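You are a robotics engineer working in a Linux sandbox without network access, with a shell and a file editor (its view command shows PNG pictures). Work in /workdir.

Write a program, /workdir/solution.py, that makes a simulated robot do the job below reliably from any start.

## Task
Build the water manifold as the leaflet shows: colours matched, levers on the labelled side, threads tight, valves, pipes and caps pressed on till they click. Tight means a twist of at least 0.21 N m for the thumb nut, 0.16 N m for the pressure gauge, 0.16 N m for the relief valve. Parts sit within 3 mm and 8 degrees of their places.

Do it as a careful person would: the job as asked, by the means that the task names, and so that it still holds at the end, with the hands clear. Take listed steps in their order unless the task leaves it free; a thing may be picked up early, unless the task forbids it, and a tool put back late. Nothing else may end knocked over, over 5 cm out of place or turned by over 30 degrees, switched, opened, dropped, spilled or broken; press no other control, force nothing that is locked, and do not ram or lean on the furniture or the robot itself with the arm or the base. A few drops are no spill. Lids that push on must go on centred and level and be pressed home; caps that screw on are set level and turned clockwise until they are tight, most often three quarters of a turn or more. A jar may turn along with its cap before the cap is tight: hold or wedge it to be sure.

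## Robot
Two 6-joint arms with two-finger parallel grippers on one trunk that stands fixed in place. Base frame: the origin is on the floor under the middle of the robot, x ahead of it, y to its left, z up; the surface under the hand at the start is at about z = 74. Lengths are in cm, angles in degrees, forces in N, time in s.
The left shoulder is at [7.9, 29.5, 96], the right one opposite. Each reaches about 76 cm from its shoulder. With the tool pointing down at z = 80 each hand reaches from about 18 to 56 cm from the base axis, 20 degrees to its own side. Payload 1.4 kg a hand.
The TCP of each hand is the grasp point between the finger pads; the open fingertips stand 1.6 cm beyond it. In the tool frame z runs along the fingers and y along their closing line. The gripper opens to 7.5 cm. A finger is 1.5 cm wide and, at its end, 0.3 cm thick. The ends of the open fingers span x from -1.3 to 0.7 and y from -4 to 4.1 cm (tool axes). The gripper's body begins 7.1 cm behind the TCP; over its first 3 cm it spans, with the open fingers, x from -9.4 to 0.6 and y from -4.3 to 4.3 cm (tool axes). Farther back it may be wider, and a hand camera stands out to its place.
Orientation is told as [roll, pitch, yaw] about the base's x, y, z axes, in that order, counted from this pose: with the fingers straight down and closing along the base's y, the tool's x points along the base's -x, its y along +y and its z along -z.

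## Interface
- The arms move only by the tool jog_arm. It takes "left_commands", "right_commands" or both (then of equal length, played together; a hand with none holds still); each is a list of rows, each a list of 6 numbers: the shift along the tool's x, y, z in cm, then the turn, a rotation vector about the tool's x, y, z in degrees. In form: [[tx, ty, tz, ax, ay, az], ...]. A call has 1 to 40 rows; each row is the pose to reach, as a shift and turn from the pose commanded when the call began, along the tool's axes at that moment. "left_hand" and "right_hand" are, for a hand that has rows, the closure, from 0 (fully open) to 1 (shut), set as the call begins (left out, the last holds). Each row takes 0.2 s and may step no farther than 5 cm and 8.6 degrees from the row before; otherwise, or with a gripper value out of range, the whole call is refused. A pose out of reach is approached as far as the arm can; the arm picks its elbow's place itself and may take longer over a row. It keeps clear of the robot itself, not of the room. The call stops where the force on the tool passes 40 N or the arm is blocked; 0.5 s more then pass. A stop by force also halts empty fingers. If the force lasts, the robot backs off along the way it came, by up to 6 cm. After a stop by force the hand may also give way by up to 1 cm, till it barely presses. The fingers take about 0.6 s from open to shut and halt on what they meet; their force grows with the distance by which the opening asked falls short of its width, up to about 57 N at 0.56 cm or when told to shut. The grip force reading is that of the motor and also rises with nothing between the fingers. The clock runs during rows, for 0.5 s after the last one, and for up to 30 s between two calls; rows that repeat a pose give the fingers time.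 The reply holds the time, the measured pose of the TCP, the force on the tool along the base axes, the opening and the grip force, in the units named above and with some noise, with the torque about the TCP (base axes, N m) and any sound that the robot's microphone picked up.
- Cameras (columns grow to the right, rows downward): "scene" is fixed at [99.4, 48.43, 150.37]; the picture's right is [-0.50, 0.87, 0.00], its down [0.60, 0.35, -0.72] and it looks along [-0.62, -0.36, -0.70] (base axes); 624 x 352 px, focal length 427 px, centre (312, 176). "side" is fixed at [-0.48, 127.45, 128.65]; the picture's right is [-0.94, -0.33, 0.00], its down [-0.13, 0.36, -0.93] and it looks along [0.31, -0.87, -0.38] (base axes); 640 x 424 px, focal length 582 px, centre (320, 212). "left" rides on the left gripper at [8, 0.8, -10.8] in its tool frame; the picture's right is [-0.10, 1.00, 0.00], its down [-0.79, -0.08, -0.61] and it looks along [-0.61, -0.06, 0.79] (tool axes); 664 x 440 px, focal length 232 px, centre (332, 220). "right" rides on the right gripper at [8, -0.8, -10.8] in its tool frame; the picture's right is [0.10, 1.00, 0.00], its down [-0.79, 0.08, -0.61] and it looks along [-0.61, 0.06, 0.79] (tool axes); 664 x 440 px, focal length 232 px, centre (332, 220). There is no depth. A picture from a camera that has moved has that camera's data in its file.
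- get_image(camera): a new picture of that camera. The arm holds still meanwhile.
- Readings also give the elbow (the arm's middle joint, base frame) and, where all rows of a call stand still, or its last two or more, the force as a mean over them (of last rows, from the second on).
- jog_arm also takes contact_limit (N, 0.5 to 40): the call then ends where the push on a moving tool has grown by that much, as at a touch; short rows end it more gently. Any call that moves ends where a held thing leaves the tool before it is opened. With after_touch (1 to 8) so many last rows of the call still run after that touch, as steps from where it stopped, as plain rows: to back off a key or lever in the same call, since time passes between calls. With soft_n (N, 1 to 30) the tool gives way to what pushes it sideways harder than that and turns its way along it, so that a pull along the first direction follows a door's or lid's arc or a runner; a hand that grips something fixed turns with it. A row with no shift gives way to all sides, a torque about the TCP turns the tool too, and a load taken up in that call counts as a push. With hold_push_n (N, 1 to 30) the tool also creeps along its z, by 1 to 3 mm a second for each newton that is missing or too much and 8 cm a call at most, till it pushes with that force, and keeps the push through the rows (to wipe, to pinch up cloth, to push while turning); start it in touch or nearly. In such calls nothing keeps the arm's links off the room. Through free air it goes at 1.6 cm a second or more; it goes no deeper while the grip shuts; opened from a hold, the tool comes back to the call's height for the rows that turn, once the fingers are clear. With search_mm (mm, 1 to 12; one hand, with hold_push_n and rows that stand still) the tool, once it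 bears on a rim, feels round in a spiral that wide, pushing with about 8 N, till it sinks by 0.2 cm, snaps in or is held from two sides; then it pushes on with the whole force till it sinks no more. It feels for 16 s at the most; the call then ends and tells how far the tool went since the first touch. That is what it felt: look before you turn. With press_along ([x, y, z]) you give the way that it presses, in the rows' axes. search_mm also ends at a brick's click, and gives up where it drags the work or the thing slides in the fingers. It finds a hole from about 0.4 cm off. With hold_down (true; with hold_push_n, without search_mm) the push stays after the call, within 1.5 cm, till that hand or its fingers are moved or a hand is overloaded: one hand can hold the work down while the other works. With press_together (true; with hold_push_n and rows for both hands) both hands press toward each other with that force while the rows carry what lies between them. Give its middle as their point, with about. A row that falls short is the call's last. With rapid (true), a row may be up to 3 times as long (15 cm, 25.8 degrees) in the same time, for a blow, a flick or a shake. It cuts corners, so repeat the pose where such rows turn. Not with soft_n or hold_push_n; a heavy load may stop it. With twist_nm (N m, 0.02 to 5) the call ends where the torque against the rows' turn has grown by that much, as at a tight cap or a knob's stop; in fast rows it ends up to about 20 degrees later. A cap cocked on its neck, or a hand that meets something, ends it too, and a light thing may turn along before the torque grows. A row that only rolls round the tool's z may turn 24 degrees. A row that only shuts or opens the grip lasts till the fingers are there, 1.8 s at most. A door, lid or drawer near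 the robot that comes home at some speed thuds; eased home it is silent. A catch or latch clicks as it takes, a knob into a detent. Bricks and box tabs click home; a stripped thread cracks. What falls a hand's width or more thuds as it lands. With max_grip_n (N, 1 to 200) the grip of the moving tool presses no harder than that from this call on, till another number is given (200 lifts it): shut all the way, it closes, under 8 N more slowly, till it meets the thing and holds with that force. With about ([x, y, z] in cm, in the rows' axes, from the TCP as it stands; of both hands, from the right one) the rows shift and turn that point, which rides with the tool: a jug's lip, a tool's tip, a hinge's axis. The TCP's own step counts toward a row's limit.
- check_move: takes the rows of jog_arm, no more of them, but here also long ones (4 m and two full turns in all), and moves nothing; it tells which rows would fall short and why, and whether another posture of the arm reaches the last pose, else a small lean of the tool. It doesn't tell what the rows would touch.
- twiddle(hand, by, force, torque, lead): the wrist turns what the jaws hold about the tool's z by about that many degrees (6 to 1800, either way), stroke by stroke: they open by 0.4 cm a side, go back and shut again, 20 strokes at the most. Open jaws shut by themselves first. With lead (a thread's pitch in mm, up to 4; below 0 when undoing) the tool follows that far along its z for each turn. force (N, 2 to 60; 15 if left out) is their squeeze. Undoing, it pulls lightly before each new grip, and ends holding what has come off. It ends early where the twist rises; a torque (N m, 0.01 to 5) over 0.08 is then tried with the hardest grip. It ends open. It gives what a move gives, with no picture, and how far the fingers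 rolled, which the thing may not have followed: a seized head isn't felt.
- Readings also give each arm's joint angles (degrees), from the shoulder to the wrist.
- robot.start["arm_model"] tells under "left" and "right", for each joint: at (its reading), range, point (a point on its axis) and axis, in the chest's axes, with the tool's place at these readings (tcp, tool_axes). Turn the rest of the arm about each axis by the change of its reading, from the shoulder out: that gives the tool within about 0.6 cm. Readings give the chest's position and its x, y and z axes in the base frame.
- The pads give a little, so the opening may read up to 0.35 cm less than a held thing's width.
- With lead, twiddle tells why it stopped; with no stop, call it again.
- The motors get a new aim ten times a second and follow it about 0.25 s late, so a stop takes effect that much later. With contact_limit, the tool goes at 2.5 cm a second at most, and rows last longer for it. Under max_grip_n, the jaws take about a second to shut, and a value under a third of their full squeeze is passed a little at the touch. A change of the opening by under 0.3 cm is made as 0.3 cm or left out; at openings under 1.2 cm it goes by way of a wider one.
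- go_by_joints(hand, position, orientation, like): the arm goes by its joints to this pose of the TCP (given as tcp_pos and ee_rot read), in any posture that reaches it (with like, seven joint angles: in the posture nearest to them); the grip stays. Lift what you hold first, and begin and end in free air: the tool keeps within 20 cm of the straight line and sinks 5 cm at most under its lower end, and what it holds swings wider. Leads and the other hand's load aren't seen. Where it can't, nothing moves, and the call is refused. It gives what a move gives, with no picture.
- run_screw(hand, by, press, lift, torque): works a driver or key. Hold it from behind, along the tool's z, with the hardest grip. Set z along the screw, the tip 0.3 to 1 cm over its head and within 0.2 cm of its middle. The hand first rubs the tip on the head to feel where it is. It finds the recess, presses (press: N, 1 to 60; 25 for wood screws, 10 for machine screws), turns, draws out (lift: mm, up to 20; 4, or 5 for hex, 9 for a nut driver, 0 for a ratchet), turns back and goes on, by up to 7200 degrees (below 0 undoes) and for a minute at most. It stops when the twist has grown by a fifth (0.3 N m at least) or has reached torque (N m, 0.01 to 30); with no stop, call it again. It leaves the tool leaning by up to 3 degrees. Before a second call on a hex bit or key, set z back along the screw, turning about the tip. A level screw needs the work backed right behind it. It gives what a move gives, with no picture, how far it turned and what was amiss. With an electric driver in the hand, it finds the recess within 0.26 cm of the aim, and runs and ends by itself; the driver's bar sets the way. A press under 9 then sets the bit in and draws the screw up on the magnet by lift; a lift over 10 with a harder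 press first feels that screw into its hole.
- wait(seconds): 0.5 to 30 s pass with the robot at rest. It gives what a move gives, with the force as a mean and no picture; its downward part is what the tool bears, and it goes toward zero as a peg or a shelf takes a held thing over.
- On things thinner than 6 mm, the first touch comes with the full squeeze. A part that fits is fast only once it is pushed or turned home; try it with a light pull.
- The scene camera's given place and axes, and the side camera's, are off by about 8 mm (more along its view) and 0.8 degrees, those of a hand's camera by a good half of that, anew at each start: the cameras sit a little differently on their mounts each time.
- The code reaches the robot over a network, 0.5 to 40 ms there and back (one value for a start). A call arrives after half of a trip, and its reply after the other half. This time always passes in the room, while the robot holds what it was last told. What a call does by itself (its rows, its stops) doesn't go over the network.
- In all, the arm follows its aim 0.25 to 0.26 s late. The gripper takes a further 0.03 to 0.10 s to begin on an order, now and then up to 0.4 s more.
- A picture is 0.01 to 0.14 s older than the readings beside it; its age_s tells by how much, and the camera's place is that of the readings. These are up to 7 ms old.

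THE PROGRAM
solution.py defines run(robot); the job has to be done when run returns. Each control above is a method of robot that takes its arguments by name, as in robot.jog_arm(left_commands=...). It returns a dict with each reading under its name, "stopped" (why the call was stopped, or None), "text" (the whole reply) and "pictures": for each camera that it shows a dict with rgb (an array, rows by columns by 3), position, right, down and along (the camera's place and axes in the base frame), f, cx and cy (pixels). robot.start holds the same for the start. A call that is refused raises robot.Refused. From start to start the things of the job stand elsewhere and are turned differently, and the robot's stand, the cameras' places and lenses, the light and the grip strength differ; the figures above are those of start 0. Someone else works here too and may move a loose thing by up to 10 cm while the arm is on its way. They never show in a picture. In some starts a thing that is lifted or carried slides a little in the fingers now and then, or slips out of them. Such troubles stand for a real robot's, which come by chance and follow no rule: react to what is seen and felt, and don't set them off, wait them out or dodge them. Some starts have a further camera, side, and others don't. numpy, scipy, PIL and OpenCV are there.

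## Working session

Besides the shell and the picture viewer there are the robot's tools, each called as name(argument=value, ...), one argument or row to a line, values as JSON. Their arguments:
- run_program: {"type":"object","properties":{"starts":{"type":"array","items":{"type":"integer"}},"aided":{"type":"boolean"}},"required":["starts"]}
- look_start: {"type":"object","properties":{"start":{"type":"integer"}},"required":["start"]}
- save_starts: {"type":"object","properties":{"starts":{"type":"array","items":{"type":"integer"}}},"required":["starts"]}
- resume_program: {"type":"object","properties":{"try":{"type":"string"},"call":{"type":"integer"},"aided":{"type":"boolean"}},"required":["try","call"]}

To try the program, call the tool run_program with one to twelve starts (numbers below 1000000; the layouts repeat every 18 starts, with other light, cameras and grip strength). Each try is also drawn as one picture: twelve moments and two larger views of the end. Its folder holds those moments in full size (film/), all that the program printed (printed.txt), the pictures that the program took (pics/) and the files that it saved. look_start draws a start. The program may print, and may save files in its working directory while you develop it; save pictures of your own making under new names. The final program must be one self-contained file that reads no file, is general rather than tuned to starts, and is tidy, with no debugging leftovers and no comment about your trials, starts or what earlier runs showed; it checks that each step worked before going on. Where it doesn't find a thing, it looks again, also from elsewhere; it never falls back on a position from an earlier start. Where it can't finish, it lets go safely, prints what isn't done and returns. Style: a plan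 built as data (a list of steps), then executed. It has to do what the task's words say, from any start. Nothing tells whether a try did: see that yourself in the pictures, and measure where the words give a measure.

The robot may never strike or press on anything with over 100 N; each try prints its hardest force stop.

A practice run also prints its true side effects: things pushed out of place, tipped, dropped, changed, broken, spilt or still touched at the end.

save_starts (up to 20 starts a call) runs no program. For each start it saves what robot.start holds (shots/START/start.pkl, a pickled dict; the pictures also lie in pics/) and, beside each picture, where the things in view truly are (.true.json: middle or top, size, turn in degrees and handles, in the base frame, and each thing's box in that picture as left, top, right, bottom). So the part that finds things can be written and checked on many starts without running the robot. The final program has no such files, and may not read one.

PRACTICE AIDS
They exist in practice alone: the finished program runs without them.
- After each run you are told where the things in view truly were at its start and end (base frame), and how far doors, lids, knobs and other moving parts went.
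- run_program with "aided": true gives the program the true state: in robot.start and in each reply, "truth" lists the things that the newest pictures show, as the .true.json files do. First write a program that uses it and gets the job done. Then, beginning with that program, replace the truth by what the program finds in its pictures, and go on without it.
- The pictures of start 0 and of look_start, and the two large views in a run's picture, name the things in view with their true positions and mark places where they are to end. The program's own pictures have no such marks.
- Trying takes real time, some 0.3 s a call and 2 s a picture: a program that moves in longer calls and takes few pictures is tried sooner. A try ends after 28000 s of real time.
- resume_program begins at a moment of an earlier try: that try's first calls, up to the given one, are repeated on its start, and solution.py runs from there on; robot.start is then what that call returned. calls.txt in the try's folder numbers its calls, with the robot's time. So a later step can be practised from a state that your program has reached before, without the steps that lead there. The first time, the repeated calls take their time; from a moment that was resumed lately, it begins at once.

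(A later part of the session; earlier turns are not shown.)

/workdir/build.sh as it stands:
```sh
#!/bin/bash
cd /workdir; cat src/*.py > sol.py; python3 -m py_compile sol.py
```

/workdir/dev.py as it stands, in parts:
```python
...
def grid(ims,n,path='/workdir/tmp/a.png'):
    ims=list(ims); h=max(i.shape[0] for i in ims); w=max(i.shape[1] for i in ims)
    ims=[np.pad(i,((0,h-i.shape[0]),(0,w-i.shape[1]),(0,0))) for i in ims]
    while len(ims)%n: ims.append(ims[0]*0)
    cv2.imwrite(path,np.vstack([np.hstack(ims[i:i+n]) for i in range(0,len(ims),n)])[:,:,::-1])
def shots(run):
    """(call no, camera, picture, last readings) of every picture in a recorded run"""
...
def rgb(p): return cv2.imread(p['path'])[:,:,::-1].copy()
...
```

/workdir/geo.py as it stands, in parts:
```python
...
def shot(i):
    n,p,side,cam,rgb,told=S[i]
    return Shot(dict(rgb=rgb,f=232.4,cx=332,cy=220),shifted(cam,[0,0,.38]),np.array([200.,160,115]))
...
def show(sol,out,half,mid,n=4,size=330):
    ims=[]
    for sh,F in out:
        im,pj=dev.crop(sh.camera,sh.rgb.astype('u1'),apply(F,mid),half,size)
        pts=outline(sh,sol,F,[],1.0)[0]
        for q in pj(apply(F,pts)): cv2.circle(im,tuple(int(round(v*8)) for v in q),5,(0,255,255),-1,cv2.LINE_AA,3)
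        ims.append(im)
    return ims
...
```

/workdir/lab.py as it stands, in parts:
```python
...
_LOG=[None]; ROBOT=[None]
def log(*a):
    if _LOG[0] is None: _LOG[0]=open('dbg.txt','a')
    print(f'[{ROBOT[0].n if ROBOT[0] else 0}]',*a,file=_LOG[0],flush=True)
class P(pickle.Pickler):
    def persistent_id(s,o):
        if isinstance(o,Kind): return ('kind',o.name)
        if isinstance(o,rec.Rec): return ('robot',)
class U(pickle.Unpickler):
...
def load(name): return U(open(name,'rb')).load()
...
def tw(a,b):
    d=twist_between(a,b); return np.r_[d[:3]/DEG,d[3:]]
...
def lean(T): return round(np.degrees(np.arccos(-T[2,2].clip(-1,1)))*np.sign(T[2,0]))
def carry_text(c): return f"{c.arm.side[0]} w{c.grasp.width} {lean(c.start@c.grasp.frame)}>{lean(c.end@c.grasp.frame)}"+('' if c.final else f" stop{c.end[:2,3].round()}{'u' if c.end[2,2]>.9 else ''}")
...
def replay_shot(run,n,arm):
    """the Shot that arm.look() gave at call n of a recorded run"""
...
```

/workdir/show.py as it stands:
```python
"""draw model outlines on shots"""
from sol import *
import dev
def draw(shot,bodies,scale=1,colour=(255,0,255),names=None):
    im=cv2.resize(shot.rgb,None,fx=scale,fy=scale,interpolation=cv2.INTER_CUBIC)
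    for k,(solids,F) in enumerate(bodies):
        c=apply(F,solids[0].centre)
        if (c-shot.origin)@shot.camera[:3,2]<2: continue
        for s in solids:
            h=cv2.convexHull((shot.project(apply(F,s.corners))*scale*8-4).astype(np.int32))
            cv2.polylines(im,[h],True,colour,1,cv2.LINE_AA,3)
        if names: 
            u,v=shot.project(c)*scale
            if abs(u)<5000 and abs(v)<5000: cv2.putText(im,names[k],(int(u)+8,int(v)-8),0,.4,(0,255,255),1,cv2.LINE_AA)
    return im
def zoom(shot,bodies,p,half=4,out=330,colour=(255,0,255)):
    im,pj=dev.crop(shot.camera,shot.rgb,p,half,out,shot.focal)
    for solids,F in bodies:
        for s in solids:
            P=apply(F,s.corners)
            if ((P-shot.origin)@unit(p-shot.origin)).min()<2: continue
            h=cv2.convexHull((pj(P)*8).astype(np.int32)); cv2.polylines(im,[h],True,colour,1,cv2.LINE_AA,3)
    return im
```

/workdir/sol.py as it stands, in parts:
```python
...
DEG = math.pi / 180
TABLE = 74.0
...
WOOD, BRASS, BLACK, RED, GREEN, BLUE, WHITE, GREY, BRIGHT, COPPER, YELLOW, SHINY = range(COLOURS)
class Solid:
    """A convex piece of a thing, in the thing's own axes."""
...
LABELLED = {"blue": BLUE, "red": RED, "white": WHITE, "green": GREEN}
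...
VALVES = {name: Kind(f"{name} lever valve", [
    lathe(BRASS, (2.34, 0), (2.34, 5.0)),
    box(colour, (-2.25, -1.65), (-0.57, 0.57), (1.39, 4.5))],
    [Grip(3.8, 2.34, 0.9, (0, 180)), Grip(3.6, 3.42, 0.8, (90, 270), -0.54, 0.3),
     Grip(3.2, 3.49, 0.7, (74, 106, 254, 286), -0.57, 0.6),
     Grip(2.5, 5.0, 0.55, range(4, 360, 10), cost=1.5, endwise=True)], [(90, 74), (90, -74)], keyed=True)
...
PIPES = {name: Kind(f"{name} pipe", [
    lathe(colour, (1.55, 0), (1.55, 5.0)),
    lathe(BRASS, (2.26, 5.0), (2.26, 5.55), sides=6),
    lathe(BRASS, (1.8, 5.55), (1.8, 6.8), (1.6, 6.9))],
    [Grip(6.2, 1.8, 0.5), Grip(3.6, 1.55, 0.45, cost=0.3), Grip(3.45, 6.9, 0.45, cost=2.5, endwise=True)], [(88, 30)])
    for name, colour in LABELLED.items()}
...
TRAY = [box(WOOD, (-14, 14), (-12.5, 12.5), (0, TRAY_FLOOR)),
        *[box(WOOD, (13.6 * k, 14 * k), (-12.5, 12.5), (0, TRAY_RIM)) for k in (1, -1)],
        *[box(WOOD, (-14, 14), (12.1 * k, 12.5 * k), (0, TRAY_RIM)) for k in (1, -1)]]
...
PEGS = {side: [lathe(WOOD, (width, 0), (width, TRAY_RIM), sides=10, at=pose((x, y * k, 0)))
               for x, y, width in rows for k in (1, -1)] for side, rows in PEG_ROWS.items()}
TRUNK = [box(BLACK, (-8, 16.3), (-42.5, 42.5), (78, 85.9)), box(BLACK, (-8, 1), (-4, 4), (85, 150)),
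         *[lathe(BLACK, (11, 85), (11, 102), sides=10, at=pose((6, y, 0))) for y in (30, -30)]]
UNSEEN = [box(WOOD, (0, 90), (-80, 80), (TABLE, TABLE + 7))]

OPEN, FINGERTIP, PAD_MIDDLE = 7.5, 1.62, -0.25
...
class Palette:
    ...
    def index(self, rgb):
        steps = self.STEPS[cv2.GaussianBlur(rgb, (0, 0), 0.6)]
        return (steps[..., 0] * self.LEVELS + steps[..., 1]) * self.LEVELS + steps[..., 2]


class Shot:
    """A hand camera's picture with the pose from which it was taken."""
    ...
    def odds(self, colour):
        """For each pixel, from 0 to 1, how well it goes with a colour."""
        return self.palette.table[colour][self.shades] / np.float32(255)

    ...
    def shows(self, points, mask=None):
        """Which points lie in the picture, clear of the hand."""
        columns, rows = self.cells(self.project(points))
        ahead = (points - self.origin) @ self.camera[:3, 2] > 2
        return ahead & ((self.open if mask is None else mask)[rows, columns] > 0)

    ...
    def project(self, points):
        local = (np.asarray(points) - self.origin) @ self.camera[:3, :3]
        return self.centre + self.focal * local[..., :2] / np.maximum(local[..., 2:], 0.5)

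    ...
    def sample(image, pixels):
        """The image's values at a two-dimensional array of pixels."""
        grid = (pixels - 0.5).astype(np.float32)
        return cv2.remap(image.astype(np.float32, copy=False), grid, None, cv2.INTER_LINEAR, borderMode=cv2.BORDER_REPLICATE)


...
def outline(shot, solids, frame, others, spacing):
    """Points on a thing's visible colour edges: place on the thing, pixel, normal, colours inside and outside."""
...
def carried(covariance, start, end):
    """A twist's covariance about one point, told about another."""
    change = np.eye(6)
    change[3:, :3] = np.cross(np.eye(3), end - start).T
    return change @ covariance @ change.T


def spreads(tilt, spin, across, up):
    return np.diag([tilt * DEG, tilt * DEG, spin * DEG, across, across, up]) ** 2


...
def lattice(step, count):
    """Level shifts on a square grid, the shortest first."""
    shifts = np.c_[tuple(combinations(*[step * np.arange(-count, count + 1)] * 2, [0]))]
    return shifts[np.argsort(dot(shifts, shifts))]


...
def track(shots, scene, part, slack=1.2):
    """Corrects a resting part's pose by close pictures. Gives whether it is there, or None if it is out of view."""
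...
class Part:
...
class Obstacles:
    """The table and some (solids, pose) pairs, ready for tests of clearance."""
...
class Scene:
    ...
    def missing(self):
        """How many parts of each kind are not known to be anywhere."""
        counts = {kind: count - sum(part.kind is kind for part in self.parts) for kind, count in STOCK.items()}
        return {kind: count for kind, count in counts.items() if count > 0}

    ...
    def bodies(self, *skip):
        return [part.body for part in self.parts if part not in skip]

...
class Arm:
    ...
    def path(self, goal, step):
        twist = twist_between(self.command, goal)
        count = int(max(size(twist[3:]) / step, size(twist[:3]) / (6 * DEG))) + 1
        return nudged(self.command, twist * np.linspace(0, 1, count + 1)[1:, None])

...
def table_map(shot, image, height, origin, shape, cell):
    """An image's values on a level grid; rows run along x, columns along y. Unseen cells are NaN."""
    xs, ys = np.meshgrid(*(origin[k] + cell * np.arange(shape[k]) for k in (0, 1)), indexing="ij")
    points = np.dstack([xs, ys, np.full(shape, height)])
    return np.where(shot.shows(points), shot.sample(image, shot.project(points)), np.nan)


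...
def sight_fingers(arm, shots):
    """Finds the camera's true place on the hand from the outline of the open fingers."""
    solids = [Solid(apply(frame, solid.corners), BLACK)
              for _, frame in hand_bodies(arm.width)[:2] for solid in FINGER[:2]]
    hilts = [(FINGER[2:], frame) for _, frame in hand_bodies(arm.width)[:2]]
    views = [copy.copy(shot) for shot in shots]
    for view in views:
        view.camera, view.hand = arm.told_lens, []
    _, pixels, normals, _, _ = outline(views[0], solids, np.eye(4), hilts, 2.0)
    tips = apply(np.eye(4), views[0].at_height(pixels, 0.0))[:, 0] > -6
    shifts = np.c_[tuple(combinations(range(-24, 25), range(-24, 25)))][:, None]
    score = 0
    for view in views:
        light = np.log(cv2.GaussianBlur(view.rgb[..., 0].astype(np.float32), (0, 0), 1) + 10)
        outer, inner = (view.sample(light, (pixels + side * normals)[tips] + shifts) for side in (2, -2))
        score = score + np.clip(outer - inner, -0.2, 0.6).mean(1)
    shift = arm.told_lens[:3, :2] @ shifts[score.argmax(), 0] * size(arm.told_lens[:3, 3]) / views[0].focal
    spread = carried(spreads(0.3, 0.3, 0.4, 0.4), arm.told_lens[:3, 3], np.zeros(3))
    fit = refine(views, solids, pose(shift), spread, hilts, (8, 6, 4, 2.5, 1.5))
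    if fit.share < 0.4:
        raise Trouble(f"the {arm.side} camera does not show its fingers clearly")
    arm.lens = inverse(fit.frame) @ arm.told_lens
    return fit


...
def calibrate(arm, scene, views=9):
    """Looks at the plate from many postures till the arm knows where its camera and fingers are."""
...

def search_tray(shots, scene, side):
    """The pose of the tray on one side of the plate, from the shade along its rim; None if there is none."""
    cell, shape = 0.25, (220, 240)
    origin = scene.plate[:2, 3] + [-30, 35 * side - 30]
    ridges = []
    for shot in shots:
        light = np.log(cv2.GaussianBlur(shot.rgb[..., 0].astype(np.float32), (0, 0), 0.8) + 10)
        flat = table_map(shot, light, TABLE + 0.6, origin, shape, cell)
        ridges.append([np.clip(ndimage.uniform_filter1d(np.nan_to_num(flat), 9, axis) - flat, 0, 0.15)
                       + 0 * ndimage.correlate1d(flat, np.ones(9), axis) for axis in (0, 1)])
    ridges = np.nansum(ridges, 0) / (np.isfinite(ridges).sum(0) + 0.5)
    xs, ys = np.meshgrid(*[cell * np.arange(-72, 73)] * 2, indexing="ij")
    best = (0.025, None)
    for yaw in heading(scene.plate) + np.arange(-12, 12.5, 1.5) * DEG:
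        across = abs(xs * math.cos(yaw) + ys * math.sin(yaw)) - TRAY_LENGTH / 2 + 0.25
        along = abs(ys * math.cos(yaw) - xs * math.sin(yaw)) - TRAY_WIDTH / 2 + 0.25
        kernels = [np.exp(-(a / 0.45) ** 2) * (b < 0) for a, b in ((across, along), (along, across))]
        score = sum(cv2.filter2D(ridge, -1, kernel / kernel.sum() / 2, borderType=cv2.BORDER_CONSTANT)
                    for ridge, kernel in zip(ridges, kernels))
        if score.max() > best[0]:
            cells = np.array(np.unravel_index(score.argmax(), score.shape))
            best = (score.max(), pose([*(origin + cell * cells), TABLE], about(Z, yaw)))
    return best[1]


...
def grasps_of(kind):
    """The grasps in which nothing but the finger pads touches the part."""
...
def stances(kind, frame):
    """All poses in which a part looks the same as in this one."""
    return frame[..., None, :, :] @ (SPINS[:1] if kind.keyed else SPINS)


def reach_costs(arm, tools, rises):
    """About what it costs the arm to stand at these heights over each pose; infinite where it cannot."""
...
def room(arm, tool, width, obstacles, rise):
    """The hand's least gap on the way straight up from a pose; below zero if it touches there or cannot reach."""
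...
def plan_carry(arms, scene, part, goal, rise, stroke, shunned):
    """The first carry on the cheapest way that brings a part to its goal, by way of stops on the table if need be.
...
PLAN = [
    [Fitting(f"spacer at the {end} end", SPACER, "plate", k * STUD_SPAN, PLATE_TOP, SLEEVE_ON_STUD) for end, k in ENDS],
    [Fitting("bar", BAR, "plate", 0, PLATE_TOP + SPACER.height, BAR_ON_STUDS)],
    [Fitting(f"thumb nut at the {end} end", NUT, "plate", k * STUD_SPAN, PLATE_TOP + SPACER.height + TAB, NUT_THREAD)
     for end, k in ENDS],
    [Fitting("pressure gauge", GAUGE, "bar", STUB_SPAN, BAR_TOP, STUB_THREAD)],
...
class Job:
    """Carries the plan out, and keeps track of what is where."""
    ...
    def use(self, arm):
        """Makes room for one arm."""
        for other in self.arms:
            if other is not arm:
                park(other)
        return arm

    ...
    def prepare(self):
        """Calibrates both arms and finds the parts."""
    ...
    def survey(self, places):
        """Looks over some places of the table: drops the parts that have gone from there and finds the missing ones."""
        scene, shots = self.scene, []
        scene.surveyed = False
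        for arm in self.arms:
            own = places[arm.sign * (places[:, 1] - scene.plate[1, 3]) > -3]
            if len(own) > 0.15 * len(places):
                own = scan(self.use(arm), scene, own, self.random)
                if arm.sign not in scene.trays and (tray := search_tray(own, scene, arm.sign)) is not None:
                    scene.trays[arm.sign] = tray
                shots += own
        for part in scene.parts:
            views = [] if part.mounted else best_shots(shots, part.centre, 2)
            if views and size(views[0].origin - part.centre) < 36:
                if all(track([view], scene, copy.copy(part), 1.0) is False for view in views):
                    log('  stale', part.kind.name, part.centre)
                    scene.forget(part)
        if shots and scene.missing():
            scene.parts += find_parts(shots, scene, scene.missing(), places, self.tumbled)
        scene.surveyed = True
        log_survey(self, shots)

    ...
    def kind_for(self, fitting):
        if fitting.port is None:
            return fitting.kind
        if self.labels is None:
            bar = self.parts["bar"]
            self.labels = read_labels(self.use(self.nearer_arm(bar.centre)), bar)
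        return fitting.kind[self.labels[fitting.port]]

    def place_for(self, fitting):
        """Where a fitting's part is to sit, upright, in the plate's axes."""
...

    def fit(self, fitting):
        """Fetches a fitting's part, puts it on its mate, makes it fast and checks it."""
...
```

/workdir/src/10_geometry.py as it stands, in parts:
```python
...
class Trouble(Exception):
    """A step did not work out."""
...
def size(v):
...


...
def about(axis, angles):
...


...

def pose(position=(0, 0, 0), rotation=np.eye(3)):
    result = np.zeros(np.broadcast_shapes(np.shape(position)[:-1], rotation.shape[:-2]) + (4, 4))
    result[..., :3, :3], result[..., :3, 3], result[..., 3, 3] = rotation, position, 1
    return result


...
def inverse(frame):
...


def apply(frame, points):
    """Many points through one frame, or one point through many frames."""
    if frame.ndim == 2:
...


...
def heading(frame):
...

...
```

```bash
cd /workdir && sed -n 1,200p dev.py | grep -n "def shots" -A16; cat >> lab.py <<'E'
class Replay:
    """feeds a recorded run's replies back, from call n on"""
    class Refused(Exception): pass
    def __init__(s,run,n=0):
        import dev
        s.L={x[0]:x for x in rec.load(run)}; s.n=n; s.pics={(m,c):p for m,c,p,l in dev.shots(run)}
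        s.start=s.L[0][3]
    def __getattr__(s,name):
        if name.startswith('__'): raise AttributeError(name)
        def call(**kw):
            import dev
            s.n+=1; n,nm,k,r=s.L[s.n]; assert nm==name,(n,nm,name)
            if name=='get_image': r=dict(r); c=kw['camera']; p=dict(s.pics[n,c]); p['rgb']=dev.rgb(p); r['pictures']={c:p}
            return r
        return call
def offline(run,ck=None):
    """a Job (or None) wired to a replay of a run; logs go to stdout"""
    run=run if '/' in run else __import__('glob').glob('/workdir/runs/'+run)[0]
    ROBOT[0]=Replay(run,ck or 0); _LOG[0]=sys.stdout; os.makedirs('/workdir/tmp/off',exist_ok=True); run=os.path.abspath(run)
    job=load(f'{run}/ck_{ck}.pkl')[1] if ck else None
    os.chdir('/workdir/tmp/off'); os.system('rm -f z_*.png'); return job
E
sed -i 's/if isinstance(o,rec.Rec): return/if isinstance(o,(rec.Rec,Replay)): return/' lab.py
cat > tmp/o1.py <<'E'
from lab import *
import show
offline('025_start36'); job=Job(ROBOT[0])
orig=sol.refine
def spy(shots,solids,frame,*a,**k):
    f=orig(shots,solids,frame,*a,**k)
    if len(shots)>3:
        print(f.hits,f.total,tw(np.eye(4),frame),tw(np.eye(4),f.frame))
        cv2.imwrite('/workdir/tmp/a.png',np.vstack([np.hstack([show.draw(v,[(solids,F)],1)[150:,130:530] for v in shots[:9:3]]) for F in (frame,f.frame)])[:,:,::-1])
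    return f
sol.refine=spy
try: job.prepare()
except Trouble as e: print(e)
E
./py tmp/o1.py
```

```text
22:def shots(run):
23-    """(call no, camera, picture, last readings) of every picture in a recorded run"""
24-    import rec
25-    out=[];last=None
26-    import glob,os
27-    files={}
28-    for f in sorted(glob.glob(run+'/pics/*.png'),key=lambda f:int(os.path.basename(f).split('_')[0])):
29-        files.setdefault(os.path.basename(f)[:-4].split('_')[1],[]).append(f)
30-    for cam in files:
31-        k=sum(cam in r['pictures'] for n,name,kw,r in rec.load(run)); files[cam]=files[cam][-k:] if k else []
32-    for n,name,kw,r in rec.load(run):
33-        if 'left_tcp_pos' in r: last=r
34-        for cam,p in r['pictures'].items():
35-            p=dict(p); p['path']=files[cam].pop(0); p['truth']=r.get('truth'); out.append((n,cam,p,last))
36-    return out
37-def rgb(p): return cv2.imread(p['path'])[:,:,::-1].copy()
38-def crop(cam,rgb_,p,half=3.6,out=380,f=232.4):
788 2070 [0.   0.   0.   0.21 0.72 0.21] [ 0.17  0.42  0.    0.31  0.6  -0.06]
the left camera does not show its fingers clearly
```

View /workdir/tmp/a.png

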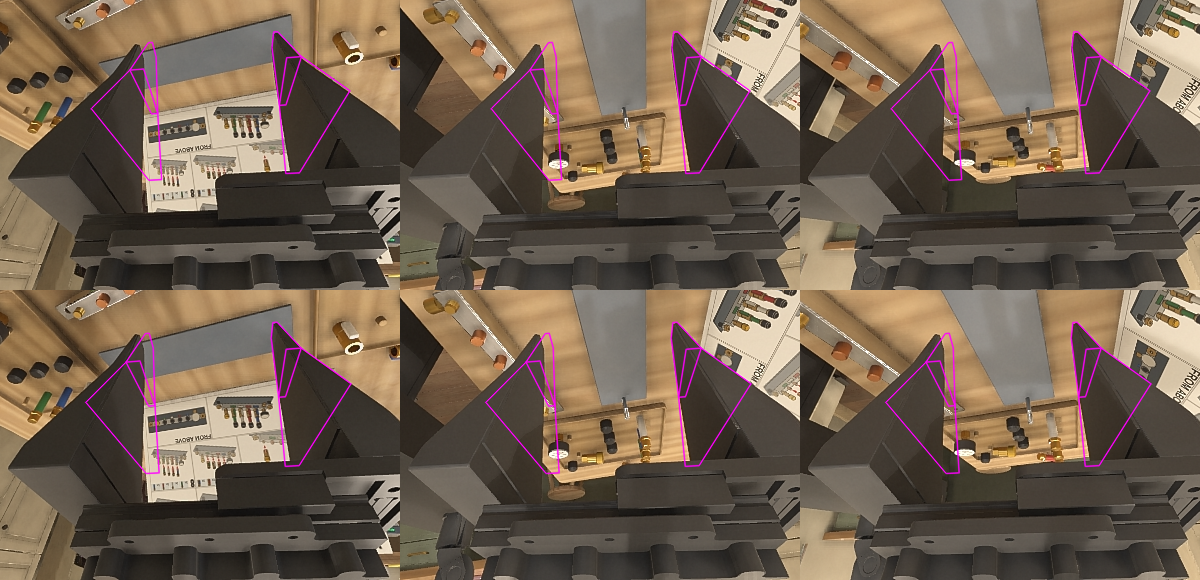

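```bash
cd /workdir && cat > ed.py <<'E'
def sub(f,a,b,n=1):
    import glob
    f=glob.glob('/workdir/src/'+f+'*')[0]; s=open(f).read(); assert a in s,(f,a); open(f,'w').write(s.replace(a,b,n))
def between(f,a,b,new):
    import glob
    f=glob.glob('/workdir/src/'+f+'*')[0]; s=open(f).read(); i=s.index(a); j=s.index(b,i+1) if b else len(s); open(f,'w').write(s[:i]+new+s[j:])
E
./py - <<'E'
from ed import *
between('60',"    _, pixels, normals, _, _ = outline(views[0]","    spread = carried(spreads(0.3",'''    points, _, normals, _, _ = outline(views[0], solids, np.eye(4), hilts, 3.0)
    normals, points = normals[points[:, 0] > -1.5], points[points[:, 0] > -1.5]
    light = np.mean([np.log(cv2.GaussianBlur(view.rgb[..., 0].astype(np.float32), (0, 0), 1) + 10) for view in views], 0)
    best = (-np.inf, None)
    for depth in np.arange(-2.4, 2.5, 0.15):
        shifts = (lattice(0.08, 25) + depth * Z) @ arm.told_lens[:3, :3].T
        pixels = views[0].project(points + shifts[:, None])
        outer, inner = (Shot.sample(light, pixels + side * normals) for side in (2, -2))
        scores = np.clip(outer - inner, -0.2, 0.6).mean(1)
        if scores.max() > best[0]:
            best = (scores.max(), shifts[scores.argmax()])
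    shift = best[1]
''')
sub('60',"    if fit.share < 0.4:\n        raise Trouble(f\"the {arm.side} camera does not","    log('fingers', round(fit.share, 2), tw(np.eye(4), fit.frame))\n    if fit.share < 0.4:\n        raise Trouble(f\"the {arm.side} camera does not")
sub('90',"track([view], scene, copy.copy(part), 1.0) is False","track([view], scene, part, 1.0) is False")
E
./build.sh; ./py tmp/o1.py 2>&1 | head -3; cat > tmp/o2.py <<'E'
from lab import *
for n in (37,38,39,40,41):
    offline(f'025_start{n}'); job=Job(ROBOT[0])
    for arm in job.arms: calibrate(job.use(arm),job.scene)
E
./py tmp/o2.py
```

```text
1549 2142 [ 0.    0.    0.    0.86  0.33 -1.02] [-0.13 -0.53  0.12  0.88  0.32 -1.01]
[32] fingers 0.72 [-0.13 -0.53  0.12  0.88  0.32 -1.01]
Traceback (most recent call last):
[32] fingers 0.7 [ 0.45  0.05 -0.14  0.37  0.33 -0.04]
[60] fingers 0.69 [-0.13 -0.86  0.2   0.15 -0.   -0.08]
[32] fingers 0.74 [ 0.03 -0.09  0.05 -0.28  0.73 -0.17]
[60] fingers 0.73 [ 0.27 -0.78 -0.2   0.08 -0.09 -0.18]
[32] fingers 0.71 [ 0.77 -0.31 -0.07  0.14 -0.59 -0.7 ]
[60] fingers 0.68 [ 0.14 -0.22 -0.18 -0.35  0.38  0.58]
[32] fingers 0.73 [ 0.6  -0.4  -0.22  0.27 -0.04 -0.85]
[60] fingers 0.62 [-0.27 -0.59 -0.03  0.05  0.47  0.89]
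[32] fingers 0.7 [ 0.11  0.01  0.42  0.54 -0.36 -0.25]
[60] fingers 0.71 [ 0.05 -0.41 -0.21  0.13 -0.23  0.08]
```

```bash
cd /workdir && cat > tmp/p2.py <<'E'
from lab import *
import glob,lab
def sim(run,verbose=False):
    cks=sorted(int(f.split('_')[-1][:-4]) for f in glob.glob(run+'/ck_*.pkl'))
    lab.ROBOT[0]=None; lab._LOG[0]=sys.stdout; job=load(f'{run}/ck_{cks[0]}.pkl')[1]; sc=job.scene; job.labels=list(LABELLED); G=inverse(sc.trunk)
    print(run[-11:],apply(G,sc.plate[:3,3])[:2],[k.name for k in sc.missing()]); T=time.process_time(); hops=0
    for step in PLAN:
        for f in step*2:
            if f.name in job.done: continue
            k=job.kind_for(f); place=job.place_for(f); goal=sc.plate@place
            ps=[p for p in sc.parts if p.kind is k and not p.mounted]
            if not ps: p=Part(k,goal); sc.parts.append(p); out=None
            else:
                p=min(ps,key=lambda p:size(p.centre-goal[:3,3])); out=[]; t=time.process_time(); up=('up' if p.frame[2,2]>.9 else 'ly')+str(apply(G,p.centre)[:2].round())
                try:
                    for hop in range(5):
                        c=plan_carry(job.arms,sc,p,goal,f.joint.rise+1.5,f.joint.spins,[]); out.append(carry_text(c)); p.frame=c.end; hops+=1
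                        if c.final: break
                    else: out.append('LOOP')
                except Trouble as e: out.append('FAIL')
                if verbose or len(out)>1 or 'FAIL' in out or abs(lean(c.end@c.grasp.frame))>35: print('  ',f.name,up,' | '.join(out),round(time.process_time()-t))
                if 'FAIL' in out and not job.shunned.get(f.name): job.shunned[f.name]=1; continue
            p.frame,p.mounted=goal,True; job.parts[f.name]=p; job.done.add(f.name)
    print('   hops',hops,'cpu',round(time.process_time()-T))
if __name__=='__main__':
    for a in sys.argv[1:]:
        for r in sorted(glob.glob('/workdir/runs/'+a)): sim(r)
E
(./py tmp/p2.py 025_start37 025_start38 025_start39 > tmp/x1.txt & ./py tmp/p2.py 025_start4* > tmp/x2.txt; wait; cat tmp/x1.txt tmp/x2.txt)
```

```text
025_start37 [34.21 -1.  ] []
   thumb nut at the far end up[30. 40.] l w2.72 0>0 stop[28.  3.]u | r w2.72 -15>-15 4
   pressure gauge up[ 19. -24.] r w4.55 10>10 stop[25. -3.]u | l w4.55 0>0 2
   relief valve ly[ 20. -35.] r w5.58 16>-16 stop[28. -5.] | r w2.75 -44>40 4
   valve 2 ly[35. 36.] l w3.49 0>0 stop[ 28. -10.] | r w3.49 35>-55 1
   valve 4 ly[47. 38.] l w3.49 10>10 stop[ 28. -10.] | r w3.49 35>-55 stop[23.  1.]u | r w2.34 -5>-5 3
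   pipe 2 ly[ 34. -49.] r w1.8 -48>40 0
   hops 25 cpu 17
025_start38 [44.95 10.23] []
   thumb nut at the far end up[38. 56.] l w2.72 -5>-5 stop[32.  3.]u | r w2.72 -20>-20 3
   relief valve ly[ 33. -24.] r w2.75 29>-55 0
   valve 1 ly[42. 51.] l w3.49 -5>-5 stop[28. -4.] | r w3.49 30>-60 1
   valve 2 ly[50. 47.] l w3.49 -10>-10 stop[37. -3.] | r w3.49 35>-55 1
[0]   plan failed: start [0 0] goal [101  56] stops 432 checked 16
   valve 3 ly[58. 42.] FAIL 0
   valve 4 ly[41. 45.] l w3.49 -45>45 stop[34. 17.]u | l w2.34 -15>-15 0
[0]   plan failed: start [0 0] goal [101  56] stops 432 checked 16
   valve 3 ly[58. 42.] FAIL 0
   pipe 1 up[ 49. -19.] r w1.55 -45>-45 0
   pipe 2 ly[ 36. -33.] r w6.9 15>-2 stop[32. -9.] | l w1.8 -43>45 1
   pipe 3 up[ 49. -14.] r w1.55 -45>-45 0
   cap 2 up[ 45. -28.] r w2.66 -40>-40 0
   hops 23 cpu 8
025_start39 [36.1  -5.68] []
   thumb nut at the far end up[28. 34.] l w2.72 0>0 stop[24.  3.]u | r w2.72 -10>-10 4
   valve 1 ly[47. 28.] l w3.49 -20>-20 stop[ 26. -13.] | l w3.49 -45>45 stop[31. 28.]u | l w3.42 -5>-5 2
   pipe 2 ly[ 23. -54.] r w1.8 -48>40 0
   hops 22 cpu 9
025_start40 [35.24 -0.37] []
   thumb nut at the far end up[28. 47.] l w2.72 0>0 stop[26. -2.]u | r w2.72 -15>-15 4
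   pressure gauge up[ 21. -30.] l w4.55 -50>-50 1
   relief valve ly[ 27. -40.] r w2.75 1>1 stop[24.  9.] | l w2.75 34>-50 1
[0]   plan failed: start [0 0] goal [102  72] stops 432 checked 43
   valve 1 ly[48. 32.] FAIL 1
   valve 2 ly[45. 43.] l w5.0 -10>-10 stop[28. -9.] | r w3.49 35>-55 2
[0]   plan failed: start [0 0] goal [76 98] stops 432 checked 55
   valve 3 ly[46. 24.] FAIL 1
   valve 4 ly[40. 32.] l w3.49 -45>45 stop[29. 30.]u | l w2.34 -10>-10 1
[0]   plan failed: start [0 0] goal [102  67] stops 432 checked 74
   valve 1 ly[48. 32.] FAIL 1
[0]   plan failed: start [0 0] goal [76 93] stops 432 checked 69
   valve 3 ly[46. 24.] FAIL 1
   pipe 2 ly[ 29. -52.] r w1.55 28>-60 0
   pipe 4 ly[ 42. -38.] r w1.55 -33>55 0
   hops 21 cpu 16
025_start41 [36.    8.86] []
   relief valve ly[ 25. -28.] r w2.75 16>16 stop[26.  9.] | l w2.75 29>-55 1
   valve 1 ly[41. 42.] l w3.49 -5>-5 stop[25. -2.] | r w3.49 30>-60 1
   valve 2 ly[46. 53.] l w5.0 -10>-10 stop[27.  4.] | l w3.49 -5>-5 stop[26. -7.] | r w3.49 35>-55 6
[0]   plan failed: start [0 0] goal [106  68] stops 324 checked 69
   valve 3 ly[47. 40.] FAIL 1
   valve 4 ly[35. 46.] l w3.49 0>0 stop[26. -7.] | l w3.49 -45>45 stop[24. 19.]u | l w2.34 -5>-5 3
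[0]   plan failed: start [0 0] goal [106  63] stops 324 checked 114
   valve 3 ly[47. 40.] FAIL 1
   pipe 1 up[ 39. -21.] r w1.55 -45>-45 0
   pipe 2 ly[ 30. -40.] r w1.55 33>-55 0
[0]   plan failed: start [0 0] goal [270 237] stops 114 checked 111
   pipe 4 ly[ 46. -28.] FAIL 1
[0]   plan failed: start [0 0] goal [270 237] stops 114 checked 111
   pipe 4 ly[ 46. -28.] FAIL 1
   hops 23 cpu 19
```

```bash
cd /workdir && cat > tmp/p3.py <<'E'
from lab import *
import lab,glob,show,dev,collections
def why(run,n,kind):
    job=load(f'{run}/ck_{n}.pkl')[1]; sc=job.scene; p=[p for p in sc.parts if p.kind is kind][0]
    print(run[-7:],kind.name,'rel',apply(inverse(sc.plate),p.centre),'axis',(inverse(sc.plate)@p.frame)[:3,2])
    things={'trunk':[(TRUNK,sc.trunk)],'leaflet':sc.leaflet,**{f'tray{k}':[(TRAY,f)] for k,f in sc.trays.items()},**{f'pegs{k}':[(PEGS[k],f)] for k,f in sc.trays.items()},**{q.kind.name:[q.body] for q in sc.parts if q is not p}}
    things={k:Obstacles(v) for k,v in things.items()}; C=collections.Counter()
    for arm in job.arms:
        for g in grasps_of(kind):
            tools=stances(kind,p.frame)@g.frame; c=reach_costs(arm,tools,[0,5])
            for t in tools[np.isfinite(c)]:
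                r={k:round(room(arm,t,min(g.span+.8,OPEN),o,5.),2) for k,o in things.items()}
                C[(arm.side,g.width,tuple(k for k,v in r.items() if v<.08) if max(r.values())>0 else 'all')]+=1
    print('  ',dict(C)); return job,p
ims=[]
for run,n,k in [('025_start38',180,VALVES['white']),('025_start40',120,VALVES['blue']),('025_start40',120,VALVES['white']),('025_start41',120,VALVES['white']),('025_start41',120,PIPES['green'])]:
    job,p=why('runs/'+run,n,k); sc=job.scene; S=[]
    for m,c,pic,l in dev.shots('runs/'+run):
        if m>62: arm=[a for a in job.arms if a.side==c][0]; S.append((size(np.array(pic['position'])-p.centre-12*Z),m,arm))
    d,m,arm=min(S,key=lambda s:s[0]); sh,t=replay_shot('runs/'+run,m,arm)
    ims.append(show.zoom(sh,sc.bodies()+[(TRAY+PEGS[k],f) for k,f in sc.trays.items()],p.centre,8,380))
dev.grid(ims,3)
E
./py tmp/p3.py
```

```text
start38 white lever valve rel [14.52 30.95  1.21] axis [ 0.82 -0.57 -0.  ]
   {('left', 3.49, ('leaflet',)): 1, ('left', 5.0, ('leaflet',)): 2, ('left', 5.0, ('leaflet', 'tray1')): 1}
start40 blue lever valve rel [13.83 32.59  1.11] axis [ 0.63 -0.78  0.  ]
   {('left', 3.49, ('leaflet',)): 8, ('left', 5.0, ('leaflet',)): 6}
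start40 white lever valve rel [11.4  24.5   1.27] axis [ 0.34 -0.94  0.  ]
   {('left', 3.49, ('leaflet',)): 12, ('left', 5.0, ('leaflet',)): 6}
start41 white lever valve rel [11.03 30.99  1.08] axis [-0.96 -0.29 -0.  ]
   {('left', 3.49, ('leaflet',)): 8, ('left', 5.0, ('tray1', 'blue lever valve')): 3, ('left', 5.0, ('tray1', 'red lever valve', 'blue lever valve')): 1, ('left', 5.0, ('leaflet', 'tray1')): 11, ('left', 5.0, ('tray1',)): 1}
start41 green pipe rel [  9.84 -37.19   0.94] axis [ 0.09 -1.    0.03]
   {('right', 1.8, ('tray-1',)): 13, ('right', 1.8, ('leaflet', 'tray-1', 'blue pipe')): 3, ('right', 1.55, ('tray-1',)): 20, ('right', 1.55, ('leaflet', 'tray-1', 'blue pipe')): 4, ('right', 6.9, ('tray-1',)): 3}
```

View /workdir/tmp/a.png

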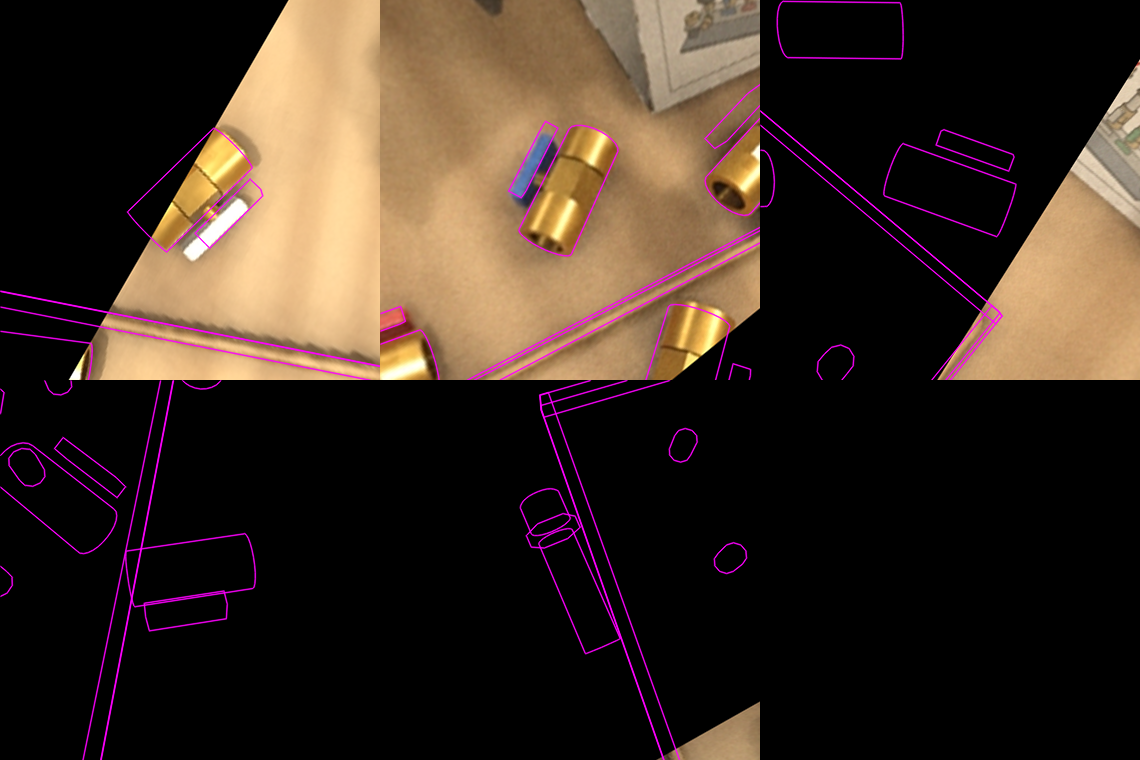

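```bash
cd /workdir && cat > tmp/lf.py <<'E'
from lab import *
import dev,show
ims=[]
for run,n in (('025_start40',120),('025_start38',180)):
    job=load(f'runs/{run}/ck_{n}.pkl')[1]; sc=job.scene; S=[]
    for m,c,pic,l in dev.shots('runs/'+run):
        if 8<m<=120: S.append(replay_shot('runs/'+run,m,[a for a in job.arms if a.side==c][0])[0])
    xs,ys=np.meshgrid(np.arange(30,0,-.1),np.arange(36,-36,-.1),indexing='ij'); P=apply(sc.plate,np.dstack([xs,ys,0*xs]))
    st=np.array([np.where(s.shows(P)[...,None],s.sample(s.rgb,s.project(P)),np.nan) for s in S]); im=np.nan_to_num(np.nanmedian(st,0)).astype(np.uint8)
    im[::50,::5]=(255,0,0); im[::5,10::50]=(255,0,0); ims.append(im)
    if n==120:
        best=sorted(S,key=lambda s:-s.shows(apply(sc.plate,[(14+.35*z,y,z) for z in range(0,30,3) for y in range(-24,25,6)])).sum())[:4]
        B=[([Solid([(14+.3*z+d,y,z) for z in (0,28) for y in(-22,22) for d in(0,.1)],WHITE)],sc.plate)]
        side=[cv2.resize(show.draw(s,B),(453,300),interpolation=cv2.INTER_AREA) for s in best[:2]]
cv2.imwrite('tmp/a.png',np.hstack([np.vstack(ims),np.vstack(side)])[:,:,::-1])
E
./py tmp/lf.py 2>&1 | grep -v Warn
```

```text
(no output)
```

View /workdir/tmp/a.png

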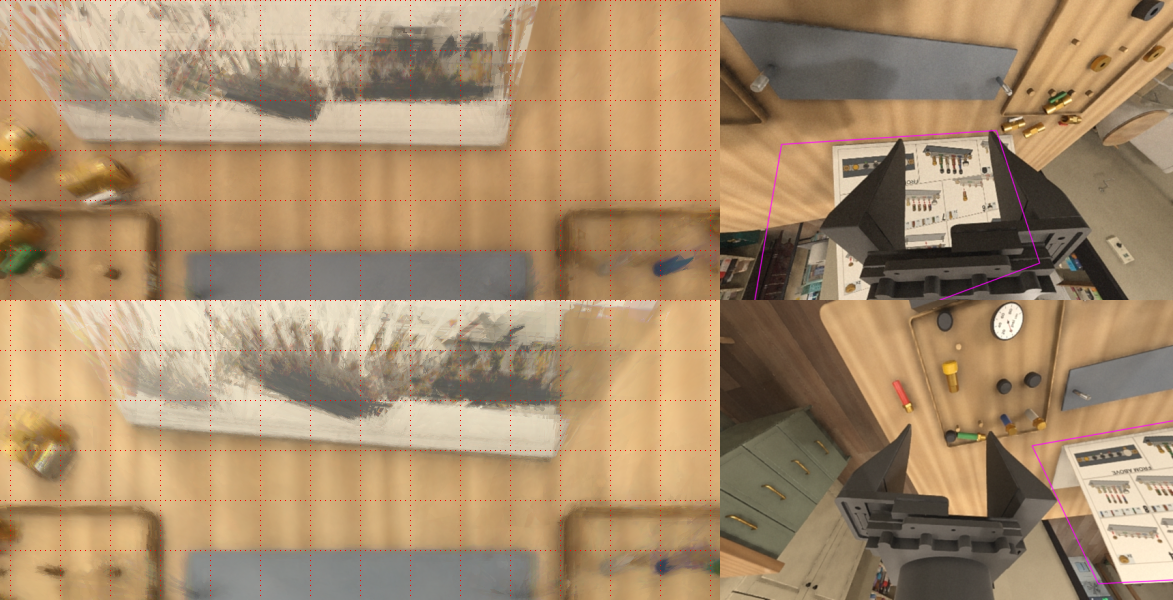

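```bash
cd /workdir && ./py - <<'E'
from ed import *
sub('25',"UNSEEN = [",'''LEAFLET_WIDTH, LEAFLET_SLOPE = 42.6, 0.45
UNSEEN = [''')
sub('60',"def search_tray(",'''def leaflet_at(frame, spare):
    """The room that the leaflet's stand takes behind the middle of its foot edge, with some to spare."""
    half = LEAFLET_WIDTH / 2 + spare
    return [([Solid([(LEAFLET_SLOPE * z + depth, y, z) for z in (0, 30) for y in (-half, half)
                     for depth in (-min(spare, 3.5), 25)], WHITE)], frame)]


def search_leaflet(shots, scene):
    """The pose of the leaflet's foot edge, where the table's wood ends behind the plate; None if it is not seen."""
    cell, shape = 0.5, (70, 170)
    origin = scene.plate[:2, 3] + [0, -42]
    maps = np.array([table_map(shot, shot.odds(WOOD), TABLE, origin, shape, cell) - 0.5 for shot in shots])
    wood = np.nansum(maps, 0) / (np.isfinite(maps).sum(0) + 0.5)
    xs, ys = np.meshgrid(*[cell * np.arange(-52, 53)] * 2, indexing="ij")
    best = (0.4, None)
    for yaw in heading(scene.plate) + np.arange(-20, 21) * DEG:
        across = xs * math.cos(yaw) + ys * math.sin(yaw)
        out = np.maximum(-across, abs(ys * math.cos(yaw) - xs * math.sin(yaw)) - LEAFLET_WIDTH / 2)
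        inside, around = (out < 0) & (across < 2), (out > 0) & (out < 2) & (across < 2)
        score = cv2.filter2D(wood, -1, around / around.sum() - inside / inside.sum(), borderType=cv2.BORDER_CONSTANT)
        if score.max() > best[0]:
            cells = np.array(np.unravel_index(score.argmax(), score.shape))
            best = (score.max(), pose([*(origin + cell * cells), TABLE], about(Z, yaw)))
    log('leaflet', round(best[0], 2), None if best[1] is None else tw(np.eye(4), inverse(scene.plate) @ best[1]))
    return best[1]


def search_tray(''')
E
./build.sh; cat > tmp/lf.py <<'E'
from lab import *
import dev,show,lab
lab._LOG[0]=sys.stdout
ims=[]
for run,n in (('025_start40',120),('025_start38',180),('025_start37',120),('025_start39',120),('025_start41',120)):
    job=load(f'runs/{run}/ck_{n}.pkl')[1]; sc=job.scene; S=[]
    for m,c,pic,l in dev.shots('runs/'+run):
        if 8<m<=120: S.append(replay_shot('runs/'+run,m,[a for a in job.arms if a.side==c][0])[0])
    search_leaflet(S[-18:],sc); F=search_leaflet(S,sc); best=(1e9,)
    ss,ys=np.meshgrid(np.arange(36,-2,-.15),np.arange(26,-26,-.15),indexing='ij')
    for a in np.arange(10,50,2.):
        P=apply(F,np.dstack([ss*np.sin(a*DEG),ys,ss*np.cos(a*DEG)]))
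        st=np.array([np.where(s.shows(P)[...,None],s.sample(s.rgb,s.project(P)),np.nan) for s in S])
        v=np.nanmean(np.nanstd(st[:,90:220,50:300,1],0))
        if v<best[0]: best=(v,a,np.nan_to_num(np.nanmedian(st,0)).astype(np.uint8))
    print(run,best[:2]); im=best[2]; im[6::33,::5]=(255,0,0); ims.append(im)
dev.grid(ims[:3],3)
E
./py tmp/lf.py 2>&1 | grep -v -e Warn -e "var = " -e "st=" -e "v=np"
```

```text
[0] leaflet 0.78 [ 0.    0.   -1.   15.79  6.29  0.  ]
[0] leaflet 0.82 [ 0.    0.   -1.   15.41  7.34  0.  ]
025_start40 (np.float32(21.392721), np.float64(30.0))
[0] leaflet 0.79 [ 0.    0.   -5.   15.66  1.97  0.  ]
[0] leaflet 0.85 [ 0.    0.   -5.   15.66  1.97  0.  ]
025_start38 (np.float32(19.827862), np.float64(28.0))
[0] leaflet 0.81 [ 0.    0.   -7.   16.21 -3.97  0.  ]
[0] leaflet 0.84 [ 0.    0.   -7.   16.21 -3.97  0.  ]
025_start37 (np.float32(17.268969), np.float64(28.0))
[0] leaflet 0.84 [ 0.    0.   -4.   14.48  3.07  0.  ]
[0] leaflet 0.88 [ 0.    0.   -4.   14.48  3.07  0.  ]
025_start39 (np.float32(18.892881), np.float64(28.0))
[0] leaflet 0.83 [ 0.    0.   -7.   16.    0.18  0.  ]
[0] leaflet 0.87 [ 0.    0.   -7.   16.    0.18  0.  ]
025_start41 (np.float32(15.849263), np.float64(28.0))
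```

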